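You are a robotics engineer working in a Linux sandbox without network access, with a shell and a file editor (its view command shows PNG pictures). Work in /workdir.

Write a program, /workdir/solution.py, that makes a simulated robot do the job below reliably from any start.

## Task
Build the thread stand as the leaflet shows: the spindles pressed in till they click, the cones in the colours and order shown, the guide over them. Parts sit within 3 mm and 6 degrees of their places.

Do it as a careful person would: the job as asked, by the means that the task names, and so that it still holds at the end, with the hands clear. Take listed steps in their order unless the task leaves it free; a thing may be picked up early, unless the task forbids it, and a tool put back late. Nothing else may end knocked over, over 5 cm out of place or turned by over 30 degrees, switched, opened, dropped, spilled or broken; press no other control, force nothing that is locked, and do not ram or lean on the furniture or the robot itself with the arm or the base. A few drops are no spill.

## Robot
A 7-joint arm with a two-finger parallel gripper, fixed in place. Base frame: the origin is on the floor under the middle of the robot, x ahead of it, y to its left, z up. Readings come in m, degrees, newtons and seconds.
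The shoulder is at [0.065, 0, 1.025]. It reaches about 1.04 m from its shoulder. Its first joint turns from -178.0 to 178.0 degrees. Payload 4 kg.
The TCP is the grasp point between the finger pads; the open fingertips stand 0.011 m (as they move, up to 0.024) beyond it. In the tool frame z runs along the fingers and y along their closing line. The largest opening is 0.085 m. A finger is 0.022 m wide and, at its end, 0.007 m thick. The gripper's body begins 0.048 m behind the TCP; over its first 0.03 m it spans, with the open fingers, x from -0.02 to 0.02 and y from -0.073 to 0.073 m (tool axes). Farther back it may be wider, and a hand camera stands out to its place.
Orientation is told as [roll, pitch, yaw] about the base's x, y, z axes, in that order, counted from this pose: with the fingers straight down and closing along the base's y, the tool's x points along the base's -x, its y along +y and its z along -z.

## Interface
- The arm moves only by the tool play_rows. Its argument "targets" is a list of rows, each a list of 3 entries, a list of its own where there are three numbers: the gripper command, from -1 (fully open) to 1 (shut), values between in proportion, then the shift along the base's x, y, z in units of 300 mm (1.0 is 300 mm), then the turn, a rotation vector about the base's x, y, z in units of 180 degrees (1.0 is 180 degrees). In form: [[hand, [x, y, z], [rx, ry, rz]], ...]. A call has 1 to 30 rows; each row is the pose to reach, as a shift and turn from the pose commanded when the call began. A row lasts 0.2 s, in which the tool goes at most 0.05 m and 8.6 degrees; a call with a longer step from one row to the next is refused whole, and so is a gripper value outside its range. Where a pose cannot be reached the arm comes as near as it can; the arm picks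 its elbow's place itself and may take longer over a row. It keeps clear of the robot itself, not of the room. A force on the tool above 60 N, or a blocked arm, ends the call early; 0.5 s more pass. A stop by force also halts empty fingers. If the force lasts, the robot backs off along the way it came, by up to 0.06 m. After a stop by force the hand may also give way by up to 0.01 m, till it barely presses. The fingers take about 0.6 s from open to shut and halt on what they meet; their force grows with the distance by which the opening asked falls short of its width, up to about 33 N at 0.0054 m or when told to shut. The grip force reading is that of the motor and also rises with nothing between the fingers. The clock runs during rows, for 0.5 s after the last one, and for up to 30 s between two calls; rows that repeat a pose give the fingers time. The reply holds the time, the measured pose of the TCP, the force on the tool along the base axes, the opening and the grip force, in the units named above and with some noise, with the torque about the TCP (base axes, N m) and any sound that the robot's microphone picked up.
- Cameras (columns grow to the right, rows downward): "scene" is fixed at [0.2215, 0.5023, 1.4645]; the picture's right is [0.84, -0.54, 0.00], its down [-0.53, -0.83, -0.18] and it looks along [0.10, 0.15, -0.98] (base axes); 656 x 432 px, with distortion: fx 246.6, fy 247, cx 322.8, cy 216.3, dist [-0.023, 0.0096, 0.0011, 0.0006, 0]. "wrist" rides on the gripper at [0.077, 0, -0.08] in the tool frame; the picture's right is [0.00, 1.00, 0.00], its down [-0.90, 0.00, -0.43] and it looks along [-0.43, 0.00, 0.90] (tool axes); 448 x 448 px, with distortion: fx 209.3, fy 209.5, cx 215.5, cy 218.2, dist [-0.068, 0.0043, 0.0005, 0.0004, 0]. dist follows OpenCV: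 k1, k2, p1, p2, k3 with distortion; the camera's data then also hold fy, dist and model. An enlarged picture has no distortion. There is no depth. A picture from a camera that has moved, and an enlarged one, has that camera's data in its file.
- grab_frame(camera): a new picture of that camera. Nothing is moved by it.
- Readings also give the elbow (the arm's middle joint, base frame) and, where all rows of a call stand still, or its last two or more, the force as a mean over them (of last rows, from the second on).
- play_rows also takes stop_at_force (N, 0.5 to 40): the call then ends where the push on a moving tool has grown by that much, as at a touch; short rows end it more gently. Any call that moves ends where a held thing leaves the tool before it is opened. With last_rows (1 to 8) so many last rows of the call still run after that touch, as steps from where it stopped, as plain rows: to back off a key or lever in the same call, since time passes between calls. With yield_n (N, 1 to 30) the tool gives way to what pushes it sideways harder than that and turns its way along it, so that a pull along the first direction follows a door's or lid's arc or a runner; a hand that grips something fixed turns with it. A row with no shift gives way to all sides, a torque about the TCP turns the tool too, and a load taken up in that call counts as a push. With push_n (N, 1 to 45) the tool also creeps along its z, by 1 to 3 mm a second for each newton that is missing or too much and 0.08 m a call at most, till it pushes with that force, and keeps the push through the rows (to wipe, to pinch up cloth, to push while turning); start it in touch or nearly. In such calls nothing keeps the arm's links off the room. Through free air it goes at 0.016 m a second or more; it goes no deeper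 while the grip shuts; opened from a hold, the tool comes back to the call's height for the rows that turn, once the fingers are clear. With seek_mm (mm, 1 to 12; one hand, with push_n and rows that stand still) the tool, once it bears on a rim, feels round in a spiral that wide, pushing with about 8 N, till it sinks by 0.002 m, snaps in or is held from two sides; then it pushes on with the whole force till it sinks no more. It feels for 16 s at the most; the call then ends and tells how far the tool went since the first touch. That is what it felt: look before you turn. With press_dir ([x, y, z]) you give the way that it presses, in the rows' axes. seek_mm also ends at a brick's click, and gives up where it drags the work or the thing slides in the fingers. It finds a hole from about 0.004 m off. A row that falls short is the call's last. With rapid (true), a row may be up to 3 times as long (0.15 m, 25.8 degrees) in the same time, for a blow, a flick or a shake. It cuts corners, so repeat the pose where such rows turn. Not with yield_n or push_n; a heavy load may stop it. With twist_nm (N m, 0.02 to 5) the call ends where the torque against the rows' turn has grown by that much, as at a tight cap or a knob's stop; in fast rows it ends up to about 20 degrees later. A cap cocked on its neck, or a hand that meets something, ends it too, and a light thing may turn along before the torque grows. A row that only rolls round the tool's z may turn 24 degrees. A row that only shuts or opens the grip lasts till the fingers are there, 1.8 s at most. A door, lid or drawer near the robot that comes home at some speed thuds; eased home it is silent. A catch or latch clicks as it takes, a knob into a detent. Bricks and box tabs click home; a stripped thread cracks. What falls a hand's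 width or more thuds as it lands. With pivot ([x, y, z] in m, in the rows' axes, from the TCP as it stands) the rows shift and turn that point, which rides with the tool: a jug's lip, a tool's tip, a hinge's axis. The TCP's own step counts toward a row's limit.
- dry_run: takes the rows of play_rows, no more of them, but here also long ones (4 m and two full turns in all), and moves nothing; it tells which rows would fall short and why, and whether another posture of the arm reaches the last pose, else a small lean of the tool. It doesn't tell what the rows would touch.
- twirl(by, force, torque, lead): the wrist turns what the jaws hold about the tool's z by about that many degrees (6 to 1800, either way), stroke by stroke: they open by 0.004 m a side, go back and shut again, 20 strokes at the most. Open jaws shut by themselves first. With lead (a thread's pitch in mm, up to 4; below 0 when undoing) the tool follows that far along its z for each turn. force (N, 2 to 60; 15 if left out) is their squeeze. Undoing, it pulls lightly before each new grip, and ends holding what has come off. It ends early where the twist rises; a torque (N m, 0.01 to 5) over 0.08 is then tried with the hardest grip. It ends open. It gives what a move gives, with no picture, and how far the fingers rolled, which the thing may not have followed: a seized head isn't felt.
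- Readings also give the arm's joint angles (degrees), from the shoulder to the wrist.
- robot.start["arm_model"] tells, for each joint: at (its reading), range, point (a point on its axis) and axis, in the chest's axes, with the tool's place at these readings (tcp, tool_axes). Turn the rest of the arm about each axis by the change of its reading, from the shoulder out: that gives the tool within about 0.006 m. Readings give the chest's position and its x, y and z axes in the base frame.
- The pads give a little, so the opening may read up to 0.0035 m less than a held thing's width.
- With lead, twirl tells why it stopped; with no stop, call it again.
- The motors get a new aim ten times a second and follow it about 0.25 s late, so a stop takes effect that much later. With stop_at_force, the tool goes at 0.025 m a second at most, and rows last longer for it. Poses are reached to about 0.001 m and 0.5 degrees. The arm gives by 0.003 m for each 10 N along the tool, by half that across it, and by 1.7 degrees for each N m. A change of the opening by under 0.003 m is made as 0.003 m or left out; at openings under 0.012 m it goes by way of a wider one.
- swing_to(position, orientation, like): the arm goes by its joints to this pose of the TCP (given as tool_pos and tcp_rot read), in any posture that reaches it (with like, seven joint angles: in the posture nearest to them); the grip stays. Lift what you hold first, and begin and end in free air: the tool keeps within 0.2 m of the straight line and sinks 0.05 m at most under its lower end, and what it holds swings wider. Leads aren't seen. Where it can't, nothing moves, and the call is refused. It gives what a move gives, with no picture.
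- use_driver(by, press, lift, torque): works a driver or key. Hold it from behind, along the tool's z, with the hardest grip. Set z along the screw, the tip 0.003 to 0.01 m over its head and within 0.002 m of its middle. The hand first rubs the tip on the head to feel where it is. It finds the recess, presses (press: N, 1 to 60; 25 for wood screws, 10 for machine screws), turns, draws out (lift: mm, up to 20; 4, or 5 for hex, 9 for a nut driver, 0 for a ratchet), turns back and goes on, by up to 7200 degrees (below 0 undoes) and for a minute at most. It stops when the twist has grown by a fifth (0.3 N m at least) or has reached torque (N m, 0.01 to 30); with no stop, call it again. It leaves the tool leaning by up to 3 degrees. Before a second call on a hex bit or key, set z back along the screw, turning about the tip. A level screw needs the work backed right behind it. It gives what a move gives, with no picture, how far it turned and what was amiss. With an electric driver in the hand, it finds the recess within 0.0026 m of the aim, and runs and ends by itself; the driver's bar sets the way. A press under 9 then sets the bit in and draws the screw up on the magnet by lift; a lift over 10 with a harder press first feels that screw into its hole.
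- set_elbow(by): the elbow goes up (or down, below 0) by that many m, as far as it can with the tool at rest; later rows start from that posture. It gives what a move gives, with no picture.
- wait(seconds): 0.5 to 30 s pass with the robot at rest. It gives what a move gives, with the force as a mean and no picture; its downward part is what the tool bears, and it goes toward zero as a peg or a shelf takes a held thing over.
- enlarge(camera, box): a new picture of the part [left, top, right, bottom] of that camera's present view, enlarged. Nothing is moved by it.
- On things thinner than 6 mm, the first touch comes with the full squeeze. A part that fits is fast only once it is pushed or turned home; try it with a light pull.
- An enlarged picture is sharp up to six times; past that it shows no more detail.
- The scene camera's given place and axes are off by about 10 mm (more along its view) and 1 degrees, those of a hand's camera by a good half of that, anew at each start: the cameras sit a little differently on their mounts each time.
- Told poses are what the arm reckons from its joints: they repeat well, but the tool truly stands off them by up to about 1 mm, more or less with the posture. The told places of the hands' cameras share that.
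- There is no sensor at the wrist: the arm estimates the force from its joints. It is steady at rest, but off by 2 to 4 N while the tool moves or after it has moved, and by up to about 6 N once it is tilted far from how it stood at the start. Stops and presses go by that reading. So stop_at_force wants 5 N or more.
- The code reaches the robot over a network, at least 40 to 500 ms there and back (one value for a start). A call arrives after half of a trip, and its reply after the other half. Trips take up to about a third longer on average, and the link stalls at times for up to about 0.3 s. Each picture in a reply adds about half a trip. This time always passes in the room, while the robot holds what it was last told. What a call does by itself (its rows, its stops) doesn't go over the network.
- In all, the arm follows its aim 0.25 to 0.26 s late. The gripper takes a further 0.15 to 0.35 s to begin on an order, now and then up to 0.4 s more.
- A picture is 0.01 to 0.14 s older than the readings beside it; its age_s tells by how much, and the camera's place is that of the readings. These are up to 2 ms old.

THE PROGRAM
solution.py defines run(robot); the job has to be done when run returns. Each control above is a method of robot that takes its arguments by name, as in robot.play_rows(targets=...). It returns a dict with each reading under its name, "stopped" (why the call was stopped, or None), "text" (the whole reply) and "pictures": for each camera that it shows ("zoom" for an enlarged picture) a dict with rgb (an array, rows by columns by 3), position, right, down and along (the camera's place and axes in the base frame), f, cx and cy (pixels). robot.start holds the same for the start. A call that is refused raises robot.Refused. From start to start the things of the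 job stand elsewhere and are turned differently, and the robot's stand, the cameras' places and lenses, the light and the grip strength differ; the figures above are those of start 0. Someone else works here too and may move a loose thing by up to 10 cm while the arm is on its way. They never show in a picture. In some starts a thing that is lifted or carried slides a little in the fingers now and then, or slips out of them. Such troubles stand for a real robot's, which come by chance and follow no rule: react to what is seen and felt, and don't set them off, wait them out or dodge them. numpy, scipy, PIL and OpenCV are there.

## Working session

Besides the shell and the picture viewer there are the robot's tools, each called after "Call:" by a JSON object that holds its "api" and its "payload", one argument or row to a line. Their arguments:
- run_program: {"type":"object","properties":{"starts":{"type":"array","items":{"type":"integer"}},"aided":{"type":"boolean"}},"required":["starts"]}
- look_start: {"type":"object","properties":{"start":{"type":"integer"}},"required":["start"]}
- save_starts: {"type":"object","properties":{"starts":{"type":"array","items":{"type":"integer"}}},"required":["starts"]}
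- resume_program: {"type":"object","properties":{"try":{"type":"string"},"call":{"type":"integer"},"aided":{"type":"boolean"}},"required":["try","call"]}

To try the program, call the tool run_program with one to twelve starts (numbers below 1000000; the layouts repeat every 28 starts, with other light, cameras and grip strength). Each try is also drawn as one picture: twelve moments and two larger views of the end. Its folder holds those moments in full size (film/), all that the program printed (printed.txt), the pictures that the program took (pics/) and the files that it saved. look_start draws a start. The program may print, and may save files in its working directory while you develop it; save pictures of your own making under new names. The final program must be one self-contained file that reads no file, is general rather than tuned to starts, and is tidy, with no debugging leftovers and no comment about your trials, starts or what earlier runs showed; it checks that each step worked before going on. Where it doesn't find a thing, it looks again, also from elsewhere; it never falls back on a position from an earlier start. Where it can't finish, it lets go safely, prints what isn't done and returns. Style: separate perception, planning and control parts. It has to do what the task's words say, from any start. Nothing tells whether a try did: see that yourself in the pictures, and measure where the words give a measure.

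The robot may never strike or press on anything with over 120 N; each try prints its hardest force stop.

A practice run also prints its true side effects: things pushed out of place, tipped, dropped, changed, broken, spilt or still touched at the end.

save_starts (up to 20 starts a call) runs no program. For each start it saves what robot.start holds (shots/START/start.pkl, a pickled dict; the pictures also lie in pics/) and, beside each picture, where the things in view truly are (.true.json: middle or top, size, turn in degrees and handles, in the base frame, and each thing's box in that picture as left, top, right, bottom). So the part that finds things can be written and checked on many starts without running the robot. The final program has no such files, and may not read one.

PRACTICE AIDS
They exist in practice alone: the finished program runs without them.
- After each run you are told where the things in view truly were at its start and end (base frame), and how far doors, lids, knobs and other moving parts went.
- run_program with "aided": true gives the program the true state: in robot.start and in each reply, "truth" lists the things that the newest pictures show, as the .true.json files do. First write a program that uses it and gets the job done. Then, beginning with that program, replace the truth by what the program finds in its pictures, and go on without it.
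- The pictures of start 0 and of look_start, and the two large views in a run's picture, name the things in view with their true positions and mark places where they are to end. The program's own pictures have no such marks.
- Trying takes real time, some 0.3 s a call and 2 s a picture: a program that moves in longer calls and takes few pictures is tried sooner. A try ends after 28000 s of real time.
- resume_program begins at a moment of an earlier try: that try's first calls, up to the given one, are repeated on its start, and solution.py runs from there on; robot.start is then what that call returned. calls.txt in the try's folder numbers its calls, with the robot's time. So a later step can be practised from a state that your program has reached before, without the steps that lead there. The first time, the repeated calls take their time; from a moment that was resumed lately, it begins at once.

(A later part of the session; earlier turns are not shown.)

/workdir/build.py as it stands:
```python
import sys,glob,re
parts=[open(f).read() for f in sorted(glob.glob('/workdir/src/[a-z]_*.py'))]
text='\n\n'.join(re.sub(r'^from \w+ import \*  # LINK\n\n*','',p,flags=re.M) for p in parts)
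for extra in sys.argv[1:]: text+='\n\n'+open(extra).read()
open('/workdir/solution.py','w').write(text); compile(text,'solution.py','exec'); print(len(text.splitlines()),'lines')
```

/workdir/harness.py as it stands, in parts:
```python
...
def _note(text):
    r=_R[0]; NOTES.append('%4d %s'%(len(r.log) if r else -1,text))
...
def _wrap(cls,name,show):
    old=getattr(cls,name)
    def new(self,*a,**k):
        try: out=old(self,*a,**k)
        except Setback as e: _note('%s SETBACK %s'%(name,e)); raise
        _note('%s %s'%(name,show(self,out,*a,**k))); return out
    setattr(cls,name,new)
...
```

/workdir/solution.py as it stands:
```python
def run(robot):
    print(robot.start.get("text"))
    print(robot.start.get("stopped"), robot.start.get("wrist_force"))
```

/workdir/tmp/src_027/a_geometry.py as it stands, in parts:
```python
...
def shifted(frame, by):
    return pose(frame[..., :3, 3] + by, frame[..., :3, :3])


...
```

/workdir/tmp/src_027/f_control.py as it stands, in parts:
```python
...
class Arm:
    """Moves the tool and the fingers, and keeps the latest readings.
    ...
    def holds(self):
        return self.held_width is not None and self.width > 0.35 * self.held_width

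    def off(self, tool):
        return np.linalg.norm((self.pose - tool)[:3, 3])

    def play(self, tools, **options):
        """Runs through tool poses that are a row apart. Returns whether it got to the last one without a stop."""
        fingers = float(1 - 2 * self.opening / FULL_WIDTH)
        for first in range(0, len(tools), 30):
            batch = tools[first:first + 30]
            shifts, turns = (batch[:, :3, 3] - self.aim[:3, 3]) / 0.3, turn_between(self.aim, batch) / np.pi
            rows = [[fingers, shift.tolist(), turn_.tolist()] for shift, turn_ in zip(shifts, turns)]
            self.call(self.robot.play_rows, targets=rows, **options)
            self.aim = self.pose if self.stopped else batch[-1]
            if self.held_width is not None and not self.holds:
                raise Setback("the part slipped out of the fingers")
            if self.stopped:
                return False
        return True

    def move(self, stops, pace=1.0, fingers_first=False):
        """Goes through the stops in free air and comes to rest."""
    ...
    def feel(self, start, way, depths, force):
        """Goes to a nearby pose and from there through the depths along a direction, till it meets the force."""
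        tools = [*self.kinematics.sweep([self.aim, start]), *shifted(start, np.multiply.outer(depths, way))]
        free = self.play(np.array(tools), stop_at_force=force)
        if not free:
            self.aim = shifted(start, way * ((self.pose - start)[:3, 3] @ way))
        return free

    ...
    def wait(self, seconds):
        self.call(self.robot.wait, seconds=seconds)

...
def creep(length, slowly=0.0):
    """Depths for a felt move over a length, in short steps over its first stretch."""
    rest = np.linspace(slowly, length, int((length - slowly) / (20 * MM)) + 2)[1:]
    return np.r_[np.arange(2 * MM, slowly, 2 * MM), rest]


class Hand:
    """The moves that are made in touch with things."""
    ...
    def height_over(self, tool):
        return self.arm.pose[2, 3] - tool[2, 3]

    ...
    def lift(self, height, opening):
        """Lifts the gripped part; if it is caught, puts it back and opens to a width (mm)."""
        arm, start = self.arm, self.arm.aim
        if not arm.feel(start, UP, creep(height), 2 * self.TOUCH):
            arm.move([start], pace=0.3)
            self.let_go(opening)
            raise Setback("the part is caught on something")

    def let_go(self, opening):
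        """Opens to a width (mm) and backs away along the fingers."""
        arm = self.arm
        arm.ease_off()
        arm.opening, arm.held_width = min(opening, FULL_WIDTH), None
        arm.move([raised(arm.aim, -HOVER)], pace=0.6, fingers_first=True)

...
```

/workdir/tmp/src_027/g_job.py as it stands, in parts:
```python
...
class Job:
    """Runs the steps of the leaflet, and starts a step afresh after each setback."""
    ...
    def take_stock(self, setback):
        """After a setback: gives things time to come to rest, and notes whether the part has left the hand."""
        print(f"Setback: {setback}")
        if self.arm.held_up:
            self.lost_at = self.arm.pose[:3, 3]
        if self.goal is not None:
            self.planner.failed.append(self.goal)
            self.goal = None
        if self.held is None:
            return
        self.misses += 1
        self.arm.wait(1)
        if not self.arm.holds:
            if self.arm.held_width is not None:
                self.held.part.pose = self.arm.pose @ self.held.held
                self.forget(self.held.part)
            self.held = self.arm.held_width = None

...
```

```bash
cd /workdir && ls runs/031_start1014 runs/031_start1014/film; cat runs/031_start1014/calls.txt | tail -5; grep -n -i "red" runs/029_start1014/notes.txt | head -20; sed -n '/plan red/,+25p' runs/029_start1014/notes.txt | cut -c1-220 | head -60
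```

```text
runs/031_start1014:
calls.txt
film
film.png
printed.txt
solution.py

runs/031_start1014/film:
00_0s.png
01_31s.png
02_78s.png
03_101s.png
04_134s.png
05_174s.png
06_212s.png
07_273s.png
08_346s.png
09_432s.png
10_506s.png
11_627s.png
281 619.0 s play_rows
282 619.5 s grab_frame
283 620.0 s enlarge
284 624.3 s play_rows
285 626.7 s play_rows
6:  14 survey base [356.9 570.2 750.0 -0.0 0.0 -45.0] mount [3.2 2.3 22.3 -0.2 -0.2 0.1] order ['white', 'red', 'yellow', 'blue'] whim[120.5 -91.2 14.0 69.4 -69.1 -69.1] teag[-3.3 -215.2 2.2 0.5 -31.1 -176.2] blac[345.1 -202.2 -6.3 13.6 13.4 88.2] blac[315.6 -55.0 -2.0 0.0 0.0 45.1] blac[181.0 -170.1 -1.7 0.0 0.0 48.4] blac[211.6 -68.0 -1.8 -0.0 -0.0 -140.7] redc[-289.2 95.9 17.0 1.9 -132.8 -119.9] yelc[-210.2 -167.8 -0.5 0.0 0.0 45.1] grec[-295.5 -19.0 -1.4 0.0 0.0 45.4] bluc[-225.0 -50.1 -1.2 0.0 0.0 45.0] whic[-286.9 -189.0 1.9 0.0 0.0 41.2] stes[313.8 26.8 0.2 0.0 0.0 -0.0] stes[227.6 26.5 0.3 0.0 0.0 -0.0] stes[184.8 26.4 0.5 0.0 0.0 -0.0] stes[270.7 26.7 0.4 0.0 0.0 0.0] missing []
225: 256 plan red cone c13.6 o13 take[-289.0 131.8 21.3 -97.4 -106.6 -25.4] leave[228.1 -135.2 31.3 164.4 5.0 54.6] PARK
237: 273 plan red cone c4.1 o20 take[258.2 -141.7 26.1 174.3 3.9 -43.5] leave[-36.2 -24.1 89.1 -85.2 -84.9 -57.2] 
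255: 295   sits red cone [0.2 -0.7 0.1 -0.1 -0.0 0.0] True
266: 302   sits red cone [-0.2 -0.5 0.1 -0.0 -0.0 0.0] True
337: 371   sits red cone [-0.7 -1.2 0.2 -0.1 -0.1 0.0] True
 256 plan red cone c13.6 o13 take[-289.0 131.8 21.3 -97.4 -106.6 -25.4] leave[228.1 -135.2 31.3 164.4 5.0 54.6] PARK
 259   relocate cone 0.74 d[-0.4 0.2 -1.6 -0.5 0.4 -0.4]
 263   locate_gripped cone 0.82 d[1.7 1.3 0.1 0.4 2.3 -6.5]
 264 take width 51.2
 268   locate_in_hand cone 0.63 d[-0.1 -0.5 0.3 -0.1 0.1 0.9]
 268   locate_in_hand cone 0.73 d[-0.0 -0.6 -0.2 -0.4 -1.8 1.1]
 268   locate_in_hand cone 0.78 d[1.2 -0.5 -0.8 -0.9 -0.3 1.5]
 268 measure_load 3.4 w50.4
 268   track_base base 0.00 d[-0.0 0.0 -0.0 0.0 -0.0 0.0]
 270 lower off [-0.4 -0.0 -1.2 -0.2 -0.1 0.0] F [ 0.4 -2.4  2. ]  stopped in row 8: th
 273   relocate cone 0.71 d[-3.9 -4.4 -3.2 -0.6 -0.8 2.4]
 273 deliver done
 273 plan red cone c4.1 o20 take[258.2 -141.7 26.1 174.3 3.9 -43.5] leave[-36.2 -24.1 89.1 -85.2 -84.9 -57.2] 
 276   relocate cone 0.84 d[0.2 0.2 1.6 0.6 0.6 0.1]
 280   locate_gripped cone 0.78 d[-0.4 0.4 0.3 0.1 -0.4 0.2]
 281 take width 46.0
 285   locate_in_hand cone 0.87 d[0.0 0.0 0.0 0.1 -0.1 -0.0]
 285   locate_in_hand cone 0.86 d[0.1 0.0 0.0 0.1 -0.1 -0.0]
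 285   locate_in_hand cone 0.87 d[0.1 0.0 0.0 0.1 -0.1 -0.0]
 285 measure_load 0.2 w46.0
 285   track_base base 0.96 d[0.0 -0.5 -0.0 0.0 -0.0 0.1]
 290   locate_in_hand cone 0.88 d[-0.0 -0.0 -0.0 0.0 -0.0 0.0]
 290   locate_in_hand cone 0.88 d[0.0 0.0 -0.0 0.0 -0.1 -0.0]
 290   locate_in_hand cone 0.88 d[0.0 0.0 -0.0 0.0 -0.1 -0.0]
 290 measure_load 0.2 w46.0
 290   locate_mouth spindle 0.83 d[0.2 0.1 -1.3 0.0 0.0 -0.0]
```

Call:
{"api": "resume_program", "payload": {
  "try": "028_start1014",
  "call": 283
}}

```text
start 1014: the program ran to its end; ended at 620 s after 0 calls; force stops 2, the hardest at 70 N; side effects: none; picture: runs/032_start1014/film.png
truly, at the start (base frame, m): cone holder middle [0.365, 0.322, 0.77], turned -176.0 degrees; white thread cone middle [0.021, 0.639, 0.805], turned -147.0 degrees; cone holder middle [0.463, 0.181, 0.768], turned -22.0 degrees; red thread cone middle [0.259, 0.883, 0.761], turned -44.0 degrees; cone holder middle [0.459, 0.372, 0.77], turned -45.0 degrees; yellow thread cone middle [0.09, 0.6, 0.805], turned -45.0 degrees; cone holder middle [0.542, 0.308, 0.77], turned 169.0 degrees; blue thread cone middle [0.162, 0.693, 0.805], turned -128.0 degrees; mast middle [0.293, 0.505, 0.764], turned -132.0 degrees; thread guide middle [0.223, 0.441, 0.757], turned 136.0 degrees; spindle middle [0.508, 0.458, 0.805], turned -45.0 degrees; spindle middle [0.538, 0.428, 0.805], turned -45.0 degrees; spindle middle [0.568, 0.398, 0.805], turned -45.0 degrees; spindle middle [0.599, 0.367, 0.805], turned -45.0 degrees
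truly, at the end (base frame, m): white thread cone middle [0.268, 0.638, 0.827], turned -141.0 degrees; cone holder middle [0.32, 0.586, 0.788], turned -37.0 degrees; red thread cone middle [0.259, 0.883, 0.761], turned -44.0 degrees; yellow thread cone middle [0.373, 0.533, 0.827], turned -43.0 degrees; blue thread cone middle [0.426, 0.481, 0.827], turned -126.0 degrees; mast middle [0.293, 0.505, 0.764], turned -132.0 degrees; thread guide middle [0.223, 0.441, 0.757], turned 136.0 degrees; green thread cone middle [0.136, 0.766, 0.805], turned -45.0 degrees; thread stand leaflet middle [0.484, 0.696, 0.873], turned -45.0 degrees; thread stand base middle [0.358, 0.57, 0.773], turned -45.0 degrees; thread stand job board middle [0.302, 0.515, 0.758], turned -45.0 degrees
2.42 times; it has an f, cx and cy of its own
None [1.0, 0.7, -0.4]
```

Call:
{"api": "resume_program", "payload": {
  "try": "028_start1014",
  "call": 197
}}

```text
start 1014: the program ran to its end; ended at 421 s after 0 calls; force stops 0; side effects: cones yellow is still touched; picture: runs/033_start1014/film.png
truly, at the start (base frame, m): cone holder middle [0.365, 0.322, 0.77], turned -176.0 degrees; white thread cone middle [0.021, 0.639, 0.805], turned -147.0 degrees; cone holder middle [0.463, 0.181, 0.768], turned -22.0 degrees; red thread cone middle [0.259, 0.883, 0.761], turned -44.0 degrees; cone holder middle [0.459, 0.372, 0.77], turned -45.0 degrees; yellow thread cone middle [0.09, 0.6, 0.805], turned -45.0 degrees; cone holder middle [0.542, 0.308, 0.77], turned 169.0 degrees; blue thread cone middle [0.162, 0.693, 0.805], turned -128.0 degrees; mast middle [0.293, 0.505, 0.764], turned -132.0 degrees; thread guide middle [0.223, 0.441, 0.757], turned 136.0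 degrees; spindle middle [0.508, 0.458, 0.805], turned -45.0 degrees; spindle middle [0.538, 0.428, 0.805], turned -45.0 degrees; spindle middle [0.568, 0.398, 0.805], turned -45.0 degrees; spindle middle [0.599, 0.367, 0.805], turned -45.0 degrees
truly, at the end (base frame, m): cone holder middle [0.373, 0.534, 0.788], turned -139.0 degrees; white thread cone middle [0.021, 0.639, 0.805], turned -147.0 degrees; cone holder middle [0.32, 0.586, 0.788], turned -37.0 degrees; red thread cone middle [0.259, 0.883, 0.761], turned -44.0 degrees; cone holder middle [0.425, 0.482, 0.788], turned -39.0 degrees; yellow thread cone middle [0.091, 0.598, 0.805], turned -44.0 degrees; cone holder middle [0.268, 0.639, 0.788], turned 174.0 degrees; blue thread cone middle [0.162, 0.693, 0.805], turned -128.0 degrees; mast middle [0.293, 0.505, 0.764], turned -132.0 degrees; thread guide middle [0.223, 0.441, 0.757], turned 136.0 degrees; spindle middle [0.425, 0.481, 0.81], turned -45.0 degrees; spindle middle [0.373, 0.533, 0.81], turned -45.0 degrees; spindle middle [0.321, 0.586, 0.81], turned -45.0 degrees; spindle middle [0.268, 0.638, 0.81], turned -45.0 degrees; green thread cone middle [0.136, 0.766, 0.805], turned -45.0 degrees; thread stand job board middle [0.302, 0.515, 0.758], turned -45.0 degrees
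time_s: 420.4
tool_pos: [0.0891, 0.5963, 0.884]
tcp_rot: [0.0, 20.1, -105.1]
wrist_force: [2.0, 0.2, -3.5]
wrist_torque: [-0.06, 0.33, 0.02]
width: 0.03
grip_force: 0.1
joint angles: [56.1, 52.5, -63.1, 90.6, 68.7, 58.2, -63.3]
elbow: [0.252, 0.2691, 1.285]
joints allow a turn about the tool's z of: [180.0, -240.0]
chest position: [0.0002, -0.0, 1.0248]
chest axes: [[1.0, 0.0, 0.0], [0.0, 1.0, 0.0], [0.0, 0.0, 1.0]]
stopped in row 4: the held thing left the tool; the commanded pose is now the measured one
stopped in row 4: the held thing left the tool; the commanded pose is now the measured one [2.0, 0.2, -3.5]
```

Call:
{"api": "resume_program", "payload": {
  "try": "028_start1014",
  "call": 198
}}

```text
start 1014: the program ran to its end; ended at 423 s after 0 calls; force stops 0; side effects: cones yellow is still touched; picture: runs/034_start1014/film.png
truly, at the start (base frame, m): cone holder middle [0.365, 0.322, 0.77], turned -176.0 degrees; white thread cone middle [0.021, 0.639, 0.805], turned -147.0 degrees; cone holder middle [0.463, 0.181, 0.768], turned -22.0 degrees; red thread cone middle [0.259, 0.883, 0.761], turned -44.0 degrees; cone holder middle [0.459, 0.372, 0.77], turned -45.0 degrees; yellow thread cone middle [0.09, 0.6, 0.805], turned -45.0 degrees; cone holder middle [0.542, 0.308, 0.77], turned 169.0 degrees; blue thread cone middle [0.162, 0.693, 0.805], turned -128.0 degrees; mast middle [0.293, 0.505, 0.764], turned -132.0 degrees; thread guide middle [0.223, 0.441, 0.757], turned 136.0 degrees; spindle middle [0.508, 0.458, 0.805], turned -45.0 degrees; spindle middle [0.538, 0.428, 0.805], turned -45.0 degrees; spindle middle [0.568, 0.398, 0.805], turned -45.0 degrees; spindle middle [0.599, 0.367, 0.805], turned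 -45.0 degrees
truly, at the end (base frame, m): cone holder middle [0.373, 0.534, 0.788], turned -139.0 degrees; white thread cone middle [0.021, 0.639, 0.805], turned -147.0 degrees; cone holder middle [0.32, 0.586, 0.788], turned -37.0 degrees; red thread cone middle [0.259, 0.883, 0.761], turned -44.0 degrees; cone holder middle [0.425, 0.482, 0.788], turned -39.0 degrees; yellow thread cone middle [0.091, 0.599, 0.805], turned -45.0 degrees; cone holder middle [0.268, 0.639, 0.788], turned 174.0 degrees; blue thread cone middle [0.162, 0.693, 0.805], turned -128.0 degrees; mast middle [0.293, 0.505, 0.764], turned -132.0 degrees; thread guide middle [0.223, 0.441, 0.757], turned 136.0 degrees; spindle middle [0.425, 0.481, 0.81], turned -45.0 degrees; spindle middle [0.373, 0.533, 0.81], turned -45.0 degrees; spindle middle [0.321, 0.586, 0.81], turned -45.0 degrees; spindle middle [0.268, 0.638, 0.81], turned -45.0 degrees; green thread cone middle [0.136, 0.766, 0.805], turned -45.0 degrees; thread stand job board middle [0.302, 0.515, 0.758], turned -45.0 degrees
time_s: 422.7
tool_pos: [0.0885, 0.5965, 0.8396]
tcp_rot: [0.0, 20.0, -105.1]
wrist_force: [2.6, 0.4, -1.4]
wrist_torque: [0.18, 0.48, 0.16]
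width: 0.0408
grip_force: 36.3
joint angles: [57.6, 55.3, -59.0, 93.0, 73.1, 53.6, -67.6]
elbow: [0.251, 0.2851, 1.269]
joints allow a turn about the tool's z of: [190.0, -240.0]
chest position: [0.0002, -0.0, 1.0248]
chest axes: [[1.0, 0.0, 0.0], [0.0, 1.0, 0.0], [0.0, 0.0, 1.0]]
None [2.6, 0.4, -1.4]
```

```bash
cd /workdir && python3 build.py && grep -h -A3 "left the tool" runs/*/notes.txt | cut -c1-150 | head -150; grep -h "stopped" runs/*/notes.txt | grep -v "lower off" | sed -E 's/^ *[0-9]+ +//; s/[0-9]+(\.[0-9]+)?/N/g' | cut -c1-140 | sort | uniq -c | sort -rn | head -20
```

```text
2397 lines
 237   stopped stopped in row 30: the held thing left the tool; the commanded pose is now the measured one
 237 deliver SETBACK the part slipped out of the fingers
 242   is_seated cone 0.41 d[-0.7 -4.6 -2.2 0.6 -1.3 0.0]
 242 search whim[-119.5 -91.8 15.5 69.5 69.7 69.1] teag[0.4 -141.9 6.8 -0.1 0.2 -0.0] grec[-295.2 -17.8 0.6 -0.0 0.2 41.6] missing []
--
  86   stopped stopped in row 4: the held thing left the tool; the commanded pose is now the measured one
  86 take SETBACK the part slipped out of the fingers
  91   locate_seated spindle 0.32 d[-1.0 -2.1 -0.8 3.4 -1.9 -0.0]
  91 search whim[-119.6 -92.0 14.7 69.5 69.7 69.2] teag[0.3 -141.9 5.9 -0.0 0.1 0.0] blac[300.8 -67.5 0.1 -0.1 0.1 -46.4] blac[212.8 -67.5 -0.8 -0.1 0
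--
  45   stopped stopped in row 4: the held thing left the tool; the commanded pose is now the measured one
  45 take SETBACK the part slipped out of the fingers
  56   locate_seated spindle 0.05 d[1.1 -1.0 -1.8 3.9 1.1 -0.0]
  56   locate_seated spindle 0.07 d[-0.1 -0.1 -0.0 -0.5 -0.1 -0.0]
--
 308   stopped stopped in row 12: the held thing left the tool; the commanded pose is now the measured one
 308 deliver SETBACK the part slipped out of the fingers
 313   locate_seated guide 0.00 d[-0.0 0.0 0.0 0.0 0.0 0.0]
 313 search grec[-294.2 -18.0 0.2 0.0 0.1 51.4] teag[2.3 -100.5 7.1 -0.0 0.1 -0.4] missing []
--
 323   stopped stopped in row 4: the held thing left the tool; the commanded pose is now the measured one
 323 take SETBACK the part slipped out of the fingers
 328   locate_seated guide 0.00 d[-0.0 0.0 0.0 0.0 0.0 0.0]
 328 search grec[-294.2 -18.0 0.2 0.0 0.1 51.4] teag[2.7 -100.3 7.1 -0.0 0.1 -0.4] missing []
--
 283   stopped stopped in row 14: the held thing left the tool; the commanded pose is now the measured one
 283 deliver SETBACK the part slipped out of the fingers
 288   locate_seated mast 0.11 d[-0.7 0.6 -0.0 -0.6 -0.7 -0.1]
 288 search teag[0.7 -141.9 5.9 -0.0 -0.1 -0.1] grec[-294.0 -18.5 0.6 -0.0 -0.0 49.3] whim[-128.2 -73.3 13.0 70.8 66.4 66.7] missing []
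--
 218   stopped stopped in row 7: the held thing left the tool; the commanded pose is now the measured one
 219 deliver SETBACK the part slipped out of the fingers
 221 repose [ 52.  28. -44.  64.  19.  94. -14.]
 225   locate_seated cone 0.41 d[0.3 -0.2 0.5 0.0 0.2 0.0]
--
 238   stopped stopped in row 4: the held thing left the tool; the commanded pose is now the measured one
 238 take SETBACK the part slipped out of the fingers
 243   locate_seated cone 0.61 d[-7.8 -1.6 -4.0 0.7 -2.6 -0.0]
 243   locate_seated cone 0.48 d[-8.8 -2.1 -0.1 0.0 -0.0 0.0]
--
  87   stopped stopped in row 4: the held thing left the tool; the commanded pose is now the measured one
  87 take SETBACK the part slipped out of the fingers
  98   locate_seated spindle 0.02 d[0.5 -1.4 -0.2 0.3 3.1 -0.0]
  98 search whim[-118.9 -91.5 17.5 69.9 69.5 68.8] teag[-0.1 -141.3 5.8 0.0 -0.0 0.0] blac[353.6 -159.9 -4.5 10.3 10.3 89.2] blac[185.7 -157.3 -0.6 0.
--
 192   stopped stopped in row 1: the held thing left the tool; the commanded pose is now the measured one
 192 deliver SETBACK the part slipped out of the fingers
 197   locate_seated cone holder -0.08 d[-0.4 0.4 0.5 -0.3 -0.3 0.0]
 197 search whim[-119.3 -91.4 17.7 69.9 69.5 68.8] teag[-0.5 -141.1 5.9 0.0 0.0 0.0] redc[-289.6 90.4 -9.4 -0.0 0.0 -97.6] yelc[-230.2 -193.5 0.9 -0.0
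--
 289   stopped stopped in row 4: the held thing left the tool; the commanded pose is now the measured one
 289 take SETBACK the part slipped out of the fingers
 294   locate_seated cone 0.70 d[-3.7 -4.5 -2.6 1.5 -1.0 0.0]
 294   locate_seated cone 0.71 d[-4.9 -7.6 -0.1 0.0 -0.0 -0.0]
--
 236   stopped stopped in row 16: the held thing left the tool; the commanded pose is now the measured one
 236 deliver SETBACK the part slipped out of the fingers
 241   locate_seated cone 0.23 d[-1.4 -0.4 0.6 -1.8 -2.9 0.0]
 241   locate_seated cone 0.15 d[0.3 0.5 0.0 -0.0 -0.0 -0.0]
--
  31   stopped stopped in row 4: the held thing left the tool; the commanded pose is now the measured one
  31 take SETBACK the part slipped out of the fingers
  42   vanished spindle 0.47 d[0.7 -0.1 -0.3 -0.4 0.1 -0.0]
  42   locate_seated spindle 0.07 d[-0.0 -0.2 0.8 -1.1 0.8 0.0]
--
 245   stopped stopped in row 5: the held thing left the tool; the commanded pose is now the measured one
 246 deliver SETBACK the part slipped out of the fingers
 248 repose [-38.  28. -42.  64.  19.  94. -14.]
 252   locate_seated cone 0.40 d[-0.5 -1.1 -0.2 -0.4 0.0 -0.0]
--
 192   stopped stopped in row 4: the held thing left the tool; the commanded pose is now the measured one
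 192 take SETBACK the part slipped out of the fingers
 197   locate_seated cone 0.13 d[-0.0 -0.1 -0.5 -0.9 0.1 -0.0]
 197   locate_seated cone 0.12 d[0.2 -0.1 0.0 -0.0 0.0 -0.0]
--
 263   stopped stopped in row 17: the held thing left the tool; the commanded pose is now the measured one
 263 deliver SETBACK the part slipped out of the fingers
 268   locate_seated cone 0.32 d[-4.1 -5.6 -3.2 2.7 1.1 0.0]
 268   locate_seated cone 0.26 d[-5.2 -8.2 -0.2 0.1 -0.1 0.0]
--
 296   stopped stopped in row 4: the held thing left the tool; the commanded pose is now the measured one
 296 take SETBACK the part slipped out of the fingers
 302   locate_seated cone -0.13 d[-0.1 -0.2 -0.0 0.5 -0.2 -0.0]
 302   locate_seated cone -0.14 d[-0.1 -0.2 0.0 0.0 -0.0 -0.0]
--
 262   stopped stopped in row 6: the held thing left the tool; the commanded pose is now the measured one
 262 deliver SETBACK the part slipped out of the fingers
 267   locate_seated cone 0.35 d[-4.6 -1.8 -3.3 0.8 -2.1 0.0]
 267   locate_seated cone 0.38 d[-7.5 -4.2 -0.1 0.0 -0.0 0.0]
--
 394   stopped stopped in row 6: the held thing left the tool; the commanded pose is now the measured one
 394 deliver SETBACK the part slipped out of the fingers
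 399   locate_seated guide -0.13 d[-2.5 -1.4 -1.3 1.5 -2.8 0.1]
 399 search grec[-295.9 -17.3 -1.3 -0.1 0.1 40.6] teag[-186.9 -81.8 1.2 20.1 0.1 0.2] missing []
     19 stopped stopped in row N: the held thing left the tool; the commanded pose is now the measured one
      6 survey SETBACK the arm was held up (stopped in row N: the arm was blocked (arm near the robot's body); the commanded pose is now the measure
      6 stopped stopped in row N: the arm was blocked (arm near the robot's body); the commanded pose is now the measured one
      6 repose SETBACK the arm was held up (stopped in row N: the arm was blocked (arm near the robot's body); the commanded pose is now the measure
      1 take SETBACK the arm was held up (stopped in row N: the arm was blocked (hand on something outside); the commanded pose is now the measured 
      1 stopped stopped in row N: the arm was blocked (hand on something outside); the commanded pose is now the measured one
      1 stopped stopped in row N: it sank and bears again, or is held from two sides; the commanded pose is now the measured one
```

```bash
cd /workdir && sed -n '193,206p;250,262p' runs/028_start1014/calls.txt; echo; tail -6 runs/034_start1014/calls.txt; echo; sed -n '193,206p;250,262p' runs/032_start1014/calls.txt; diff runs/028_start1014/solution.py solution.py && echo same; ls runs/034_start1014/film runs/032_start1014/film; grep -n "def looks" -A22 src/g_job.py | head -60; grep -n "def go_to_any" -A14 src/g_job.py;  grep -n "def repose" -A24 src/g_job.py
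```

```text
193 414.1 s play_rows
194 416.3 s play_rows
195 416.6 s grab_frame
196 417.2 s enlarge
197 420.4 s play_rows
198 422.5 s play_rows
199 424.4 s wait
200 427.3 s play_rows
201 427.7 s grab_frame
202 431.9 s play_rows
203 432.2 s grab_frame
204 438.5 s play_rows
205 438.9 s grab_frame
206 439.5 s enlarge
250 527.1 s play_rows
251 527.4 s grab_frame
252 528.1 s enlarge
253 531.6 s play_rows
254 533.8 s play_rows
255 535.7 s wait
256 538.6 s play_rows
257 539.0 s grab_frame
258 543.1 s play_rows
259 543.6 s grab_frame
260 548.8 s play_rows
261 549.2 s grab_frame
262 549.8 s enlarge

193 414.1 s play_rows
194 416.3 s play_rows
195 416.6 s grab_frame
196 417.2 s enlarge
197 420.5 s play_rows
198 422.7 s play_rows

193 414.1 s play_rows
194 416.3 s play_rows
195 416.6 s grab_frame
196 417.2 s enlarge
197 420.4 s play_rows
198 422.5 s play_rows
199 424.4 s wait
200 427.3 s play_rows
201 427.7 s grab_frame
202 431.9 s play_rows
203 432.2 s grab_frame
204 438.5 s play_rows
205 438.9 s grab_frame
206 439.5 s enlarge
250 527.1 s play_rows
251 527.4 s grab_frame
252 528.1 s enlarge
253 531.6 s play_rows
254 533.8 s play_rows
255 535.7 s wait
256 538.6 s play_rows
257 539.0 s grab_frame
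258 543.1 s play_rows
259 543.6 s grab_frame
260 548.8 s play_rows
261 549.2 s grab_frame
262 549.8 s enlarge
same
runs/032_start1014/film:
00_0s.png
01_31s.png
02_78s.png
03_101s.png
04_134s.png
05_174s.png
06_212s.png
07_273s.png
08_346s.png
09_432s.png
10_506s.png
11_620s.png

runs/034_start1014/film:
00_417s.png
01_417s.png
02_417s.png
03_417s.png
04_417s.png
05_417s.png
06_423s.png
07_423s.png
08_423s.png
09_423s.png
10_423s.png
11_423s.png
95:    def looks(self, stations, subject=None):
96-        """Views from those of the viewpoints that the arm can get to; enlarged to hold the subject's points, if any."""
97-        views, self.arm.opening = [], FULL_WIDTH
98-        for aim, eye, roll in stations:
99-            aim, eye = apply(self.world.table, np.array([aim, eye]) * MM)
100-            if self.go_to_any(self.planner.viewpoints(aim, eye, roll * DEG, self.eyes.mount)) is not None:
101-                views.append(self.eyes.look() if subject is None else self.eyes.look_closely(subject))
102-        return views
103-
104-    # Finding things
105-
106-    def first_sight_of_base(self):
107-        """The base's rough pose; the arm is turned aside if it doesn't show."""
108-        start = self.arm.joints
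109-        for aside in (0, -25, -50, 15):
110-            if aside:
111-                joints = start + np.eye(7)[0] * aside * DEG
112-                self.arm.swing(shifted(self.arm.kinematics.forward(joints)[0], UP * 100 * MM), joints)
113-            for look in (self.eyes.look_from_above, self.eyes.look):
114-                base = find_base(look())
115-                if base is not None:
116-                    return base
117-        raise Setback("the base is nowhere to be seen")
--
159:    def looks_again(self):
160-        """Views from where those of the survey were taken, each with its forerunner."""
161-        views, self.arm.opening = [], FULL_WIDTH
162-        for earlier in self.first_views:
163-            if self.go_to_any([earlier.tool]) is not None:
164-                views.append(self.eyes.look())
165-                views[-1].earlier = earlier
166-        return views
167-
168-    def search_rounds(self):
169-        """Views for a search: round where a part was lost, as in the survey, and of the table's corners."""
170-        if self.lost_at is not None and (SPINDLES, "steel") not in self.world.missing():
171-            spot = apply(inverse(self.world.table), self.lost_at) / MM * (1, 1, 0)
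172-            yield self.looks([(spot, spot + (x, -70, 330), roll) for x, roll in ((-90, 30), (90, -30))])
173-        yield self.looks_again()
174-        yield self.looks(CORNER_LOOKS)
175-
176-    def search(self):
177-        """Looks for missing parts, from ever more places."""
178-        world, views = self.world, []
179-        self.searches += 1
180-        for more in self.search_rounds():
181-            for view in more:
87:    def go_to_any(self, tools):
88-        """Goes to one of the first tool poses that it can reach, if need be from its best posture, and returns it."""
89-        for tool in tools[:6]:
90-            if self.try_going(tool):
91-                return tool
92-        self.repose()
93-        return next((tool for tool in tools[:30] if self.try_going(tool)), None)
94-
95-    def looks(self, stations, subject=None):
96-        """Views from those of the viewpoints that the arm can get to; enlarged to hold the subject's points, if any."""
97-        views, self.arm.opening = [], FULL_WIDTH
98-        for aim, eye, roll in stations:
99-            aim, eye = apply(self.world.table, np.array([aim, eye]) * MM)
100-            if self.go_to_any(self.planner.viewpoints(aim, eye, roll * DEG, self.eyes.mount)) is not None:
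101-                views.append(self.eyes.look() if subject is None else self.eyes.look_closely(subject))
76:    def repose(self):
77-        """Brings the empty hand high over the table and the arm into its best posture."""
78-        arm, (hub, joints) = self.arm, self.planner.hub()
79-        cramped, arm.held_up = arm.held_up or arm.kinematics.freedom(arm.joints).min() < 1, False
80-        if not (cramped and self.planner.is_aloft(arm.aim)) and not self.insist(lambda: self.try_going(hub)):
81-            self.rise(hub[2, 3])
82-            if not self.planner.is_aloft(arm.aim):
83-                raise Setback("the arm can't get clear of the work")
84-        if np.abs(arm.joints - joints).max() > 4 * DEG:
85-            arm.swing(hub, joints)
86-
87-    def go_to_any(self, tools):
88-        """Goes to one of the first tool poses that it can reach, if need be from its best posture, and returns it."""
89-        for tool in tools[:6]:
90-            if self.try_going(tool):
91-                return tool
92-        self.repose()
93-        return next((tool for tool in tools[:30] if self.try_going(tool)), None)
94-
95-    def looks(self, stations, subject=None):
96-        """Views from those of the viewpoints that the arm can get to; enlarged to hold the subject's points, if any."""
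97-        views, self.arm.opening = [], FULL_WIDTH
98-        for aim, eye, roll in stations:
99-            aim, eye = apply(self.world.table, np.array([aim, eye]) * MM)
100-            if self.go_to_any(self.planner.viewpoints(aim, eye, roll * DEG, self.eyes.mount)) is not None:
```

View /workdir/runs/034_start1014/film.png

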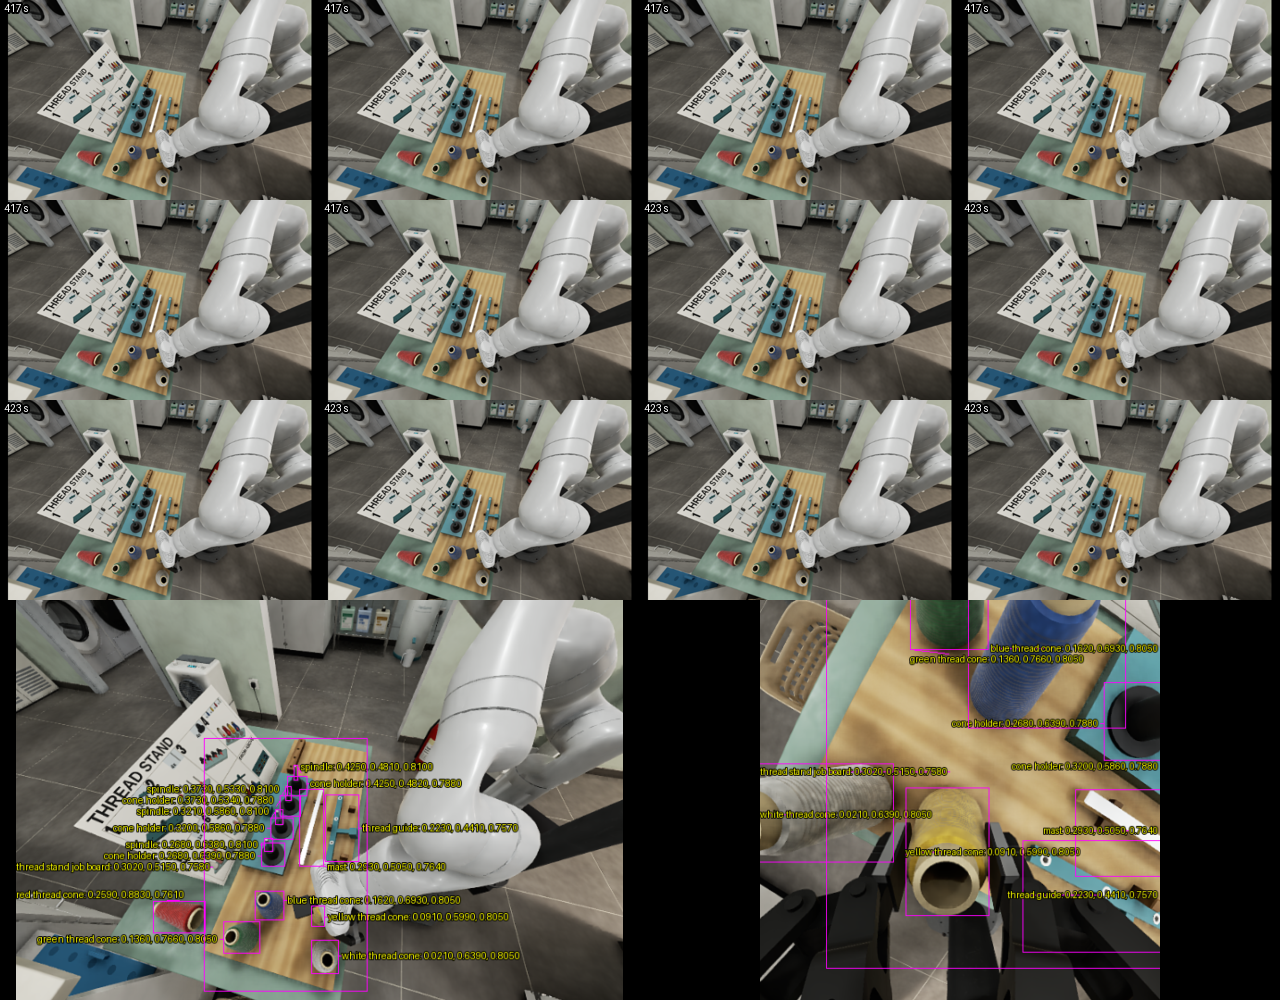

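```bash
cd /workdir && cp -r src tmp/src_028 && python3 - <<'EOF'
import re
p='src/f_control.py'; s=open(p).read()
s=s.replace('''        return self.held_width is not None and self.width > 0.35 * self.held_width

''','''        return self.held_width is not None and self.width > 0.35 * self.held_width

    @property
    def slipped(self):
        """Whether the gripped part got away in the last call; the fingers may still be closing after it."""
        return self.held_width is not None and (not self.holds or "left the tool" in str(self.stopped))

''')
s=s.replace('''            if self.held_width is not None and not self.holds:
                raise''','''            if self.slipped:
                raise''')
s=s.replace('''            arm.move([start], pace=0.3)
            self.let_go(opening)
''','''            arm.feel(arm.aim, -UP, creep(self.height_over(start), slowly=self.height_over(start)), self.PUSH)
            self.let_go(opening)
''')
open(p,'w').write(s)
p='src/g_job.py'; s=open(p).read()
s=s.replace('''        self.misses += 1
        self.arm.wait(1)
''','''        # A part that the fingers catch again after a slip is only set down on the spot.
        self.misses += 1 + 2 * self.MOST_MISSES * self.arm.slipped
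        self.arm.wait(1)
''')
open(p,'w').write(s)
EOF
diff -r tmp/src_028 src; cat tests.py | head -70; grep -n "misses" src/*.py; grep -n "def sweep" -A22 src/*.py
```

```text
diff -r tmp/src_028/f_control.py src/f_control.py
52a53,57
>     @property
>     def slipped(self):
>         """Whether the gripped part got away in the last call; the fingers may still be closing after it."""
>         return self.held_width is not None and (not self.holds or "left the tool" in str(self.stopped))
> 
65c70
<             if self.held_width is not None and not self.holds:
---
>             if self.slipped:
156c161
<             arm.move([start], pace=0.3)
---
>             arm.feel(arm.aim, -UP, creep(self.height_over(start), slowly=self.height_over(start)), self.PUSH)
diff -r tmp/src_028/g_job.py src/g_job.py
386c386,387
<         self.misses += 1
---
>         # A part that the fingers catch again after a slip is only set down on the spot.
>         self.misses += 1 + 2 * self.MOST_MISSES * self.arm.slipped
_TEST={}
def _near(r,p): return np.abs(np.array(r.start['tool_pos'])-p).max()<0.0015
_ins=Hand.insert
def _insert(self,tool,seat,foot,tries):
    if _TEST.get('short') and seat.kind.clicks and _TEST['short'].pop(0):
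        _note('TEST short'); self.arm.clicked=False
        self.arm.feel(shifted(tool,UP*(seat.entry+OVER)),-UP,creep(seat.entry+OVER-6*MM),7); return True
    if seat.kind is MASTS and _TEST.get('beside'):
        off=_TEST['base']()[:3,:3]@np.array(_TEST.pop('beside'))*MM; _note('TEST beside')
        self.arm.move([shifted(tool,off+UP*(seat.entry+OVER))]); self.lower(shifted(tool,off),seat.entry,foot); return True
    return _ins(self,tool,seat,foot,tries)
Hand.insert=_insert
_carry=Job.carry
def _dropping(self):
    k=self.held.part.kind.name
    if k in _TEST.get('drop',[]):
        _TEST['drop'].remove(k); _note('TEST drop '+k)
        leave=self.choose_seat()[1]
        way=self.planner.route(self.arm.joints,self.arm.aim,shifted(leave,UP*(self.bound_for.entry+Seat.rise)),self.held)
        tools=self.arm.kinematics.sweep([self.arm.aim]+list(way[0]),eased=True)
        self.arm.play(tools[:max(1,int(len(tools)*_TEST['at']))])
        self.arm.opening=FULL_WIDTH; hw,self.arm.held_width=self.arm.held_width,None
        self.arm.play(np.array([self.arm.aim]*4)); self.arm.held_width=hw; self.arm.opening=0
        self.arm.play(np.array([self.arm.aim]*2))
    return _carry(self)
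Job.carry=_dropping
_check=Job.check
def _blind(self,seat,views,slack):
    if seat.kind is MASTS and _TEST.pop('blind',0): _note('TEST blind'); return
    return _check(self,seat,views,slack)
Job.check=_blind
_take=Job.take
def _watch(self,way):
    _TEST['base']=lambda:self.world.base
    _take(self,way)
    if way.grip.cost>50:
        for _ in range(2):
            self.arm.wait(2); _note('WATCH'); self.measure_load(self.eyes.look_at(way.part.kind,self.arm.pose@self.held.held))
Job.take=_watch
_run2=run
def run(robot):
    _TEST.clear()
    for p,t in _CASES:
        if _near(robot,p): _TEST.update(copy.deepcopy(t)); print('test',t)
    _run2(robot)
_CASES=[((0.1856,0.4126,1.0625),dict(beside=(-21,0,0),blind=1)),
        ((0.5018,0.0077,0.9942),dict(beside=(21,0,0)))]
src/d_search.py:37:    misses = [((seen - np.float32(colour) * weights) ** 2).sum(-1) for _, *colour in PALETTE]
src/d_search.py:38:    return np.array([name for name, *_ in PALETTE])[np.argmin(misses, axis=0)]
src/g_job.py:34:        self.misses = 0           # the setbacks since it was taken
src/g_job.py:227:        self.held, self.taken_at, self.bound_for, self.misses = load, shifted(tool, UP * way.lift), way.seat, 0
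src/g_job.py:238:        if self.misses < self.MOST_MISSES:
src/g_job.py:292:        if not locate_mouth(views, world, seat, load.part) and not self.misses:
src/g_job.py:330:        if not self.hand.insert(self.bring_over(seat), seat, load.held[:3, 3], tries=1 + 6 * self.misses):
src/g_job.py:351:        if self.misses == 2 * self.MOST_MISSES:
src/g_job.py:359:        if self.misses >= 2 * self.MOST_MISSES:
src/g_job.py:387:        self.misses += 1 + 2 * self.MOST_MISSES * self.arm.slipped
src/g_job.py:448:        self.misses = max(self.misses, self.MOST_MISSES)
src/e_planning.py:102:    def sweep(self, stops, eased=False, pace=1.0):
src/e_planning.py-103-        """Tool poses, a row apart, through the given ones (the first left out); eased ones start and end gently."""
src/e_planning.py-104-        poses = []
src/e_planning.py-105-        for a, b in itertools.pairwise(self.bearing(np.array(stops))[0]):
src/e_planning.py-106-            angle = np.linalg.norm((b - a)[3:]) * np.sqrt(1 + max(np.hypot(*a[3:5]), np.hypot(*b[3:5])) / 2)
src/e_planning.py-107-            rows = max(np.linalg.norm((b - a)[:3]) / (ROW_SHIFT * pace), angle / ROW_TURN)
src/e_planning.py-108-            count = int(np.ceil(1.5 * rows + 0.6 if eased else rows + 1e-6))
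src/e_planning.py-109-            shares = np.arange(1, count + 1)[:, None] / count
src/e_planning.py-110-            mix = a + (b - a) * (shares ** 2 * (3 - 2 * shares) if eased else shares)
src/e_planning.py-111-            poses.append(pose(mix[:, :3], turn(mix[:, 3:] * (1, 1, 0)) @ turn(mix[:, 3:] * UP) @ DOWNWARD))
src/e_planning.py-112-        return np.concatenate(poses)
src/e_planning.py-113-
src/e_planning.py-114-    def to_wrist(self, tools):
src/e_planning.py-115-        """The way from the shoulder to the wrist at tool poses."""
src/e_planning.py-116-        return tools[..., :3, 3] - self.hand * tools[..., :3, 2] - self.shoulder
src/e_planning.py-117-
src/e_planning.py-118-    def within_reach(self, tools):
src/e_planning.py-119-        """Tool poses, drawn level toward the shoulder where the arm would have to stretch for them."""
src/e_planning.py-120-        ray = self.to_wrist(tools)
src/e_planning.py-121-        farthest = np.sqrt(np.maximum((0.975 * (self.upper + self.fore)) ** 2 - ray[..., 2] ** 2, 0))
src/e_planning.py-122-        beyond = np.maximum(np.hypot(ray[..., 0], ray[..., 1]) - farthest, 0)
src/e_planning.py-123-        return shifted(tools, -unit(ray * (1, 1, 0)) * beyond[..., None])
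src/e_planning.py-124-
```

```bash
cd /workdir && python3 - <<'EOF'
p='src/f_control.py'; s=open(p).read()
s=s.replace('creep(self.height_over(start), slowly=self.height_over(start))','creep(self.height_over(start))')
open(p,'w').write(s)
p='src/g_job.py'; s=open(p).read()
s=s.replace('''        # A part that the fingers catch again after a slip is only set down on the spot.
        self.misses += 1 + 2 * self.MOST_MISSES * self.arm.slipped
''','''        self.misses += 1
        if self.arm.slipped:    # should the fingers catch it again, it is only set down on the spot
            self.misses += 2 * self.MOST_MISSES
''')
open(p,'w').write(s)
EOF
cat > tests3.py <<'EOF'
_TEST={}
_lift=Hand.lift
_cur={}
_take0=Job.take
def _take1(self,way):
    _cur['kind']=way.part.kind.name; return _take0(self,way)
Job.take=_take1
def _slippy(self,height,opening):
    todo=_TEST.get(_cur['kind'],[]); arm=self.arm
    if todo:
        how,up=todo.pop(0); _note('TEST %s %s %s'%(_cur['kind'],how,up))
        if how=='regrip':
            hw,arm.held_width=arm.held_width,None
            arm.opening=opening; arm.play(np.array([arm.aim]*3)); arm.move([shifted(arm.aim,UP*up*MM)],pace=.5)
            arm.held_width=hw; arm.opening=0; _cur['fake']=('stopped in row 4: the held thing left the tool',0)
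        if how=='caught':
            _cur['fake']=('stopped in row 2: the force on the tool grew',up)
    return _lift(self,height,opening)
Hand.lift=_slippy
_call=Arm.call
def _faking(self,control,**k):
    if 'fake' in _cur and 'targets' in k:
        text,up=_cur.pop('fake'); _call(self,control,targets=[[1.0,[0,0,up/300],[0,0,0]]]*2); self.stopped=text
        _note('  faked, width %.1f'%self.width); return
    _call(self,control,**k)
Arm.call=_faking
_wrap(Job,'put_back',lambda s,o:'w%.1f F%s'%(s.arm.width,s.arm.force.round(1)))
_wrap(Arm,'feel',lambda s,o,start,way,d,f:'free %s way %s f%s got %.1f of %.1f F%s w%.1f'%(o,np.round(way,1),f,(s.pose-start)[:3,3]@way/MM,d[-1]/MM,s.force.round(1),s.width))
_run2=run
def run(robot):
    _TEST.clear(); _cur.clear()
    _TEST.update({SPINDLES.name:[('regrip',8),('caught',10)],HOLDERS.name:[('regrip',2),('caught',10)],
                  CONES.name:[('regrip',30),('caught',15),('regrip',60),('regrip',15)],MASTS.name:[('regrip',0),('caught',10)],GUIDES.name:[('regrip',0),('caught',10)]})
    _run2(robot)
EOF
diff -r tmp/src_028 src; python3 build.py harness.py tests3.py
```

```text
diff -r tmp/src_028/f_control.py src/f_control.py
52a53,57
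>     @property
>     def slipped(self):
>         """Whether the gripped part got away in the last call; the fingers may still be closing after it."""
>         return self.held_width is not None and (not self.holds or "left the tool" in str(self.stopped))
> 
65c70
<             if self.held_width is not None and not self.holds:
---
>             if self.slipped:
156c161
<             arm.move([start], pace=0.3)
---
>             arm.feel(arm.aim, -UP, creep(self.height_over(start)), self.PUSH)
diff -r tmp/src_028/g_job.py src/g_job.py
386a387,388
>         if self.arm.slipped:    # should the fingers catch it again, it is only set down on the spot
>             self.misses += 2 * self.MOST_MISSES
2496 lines
```

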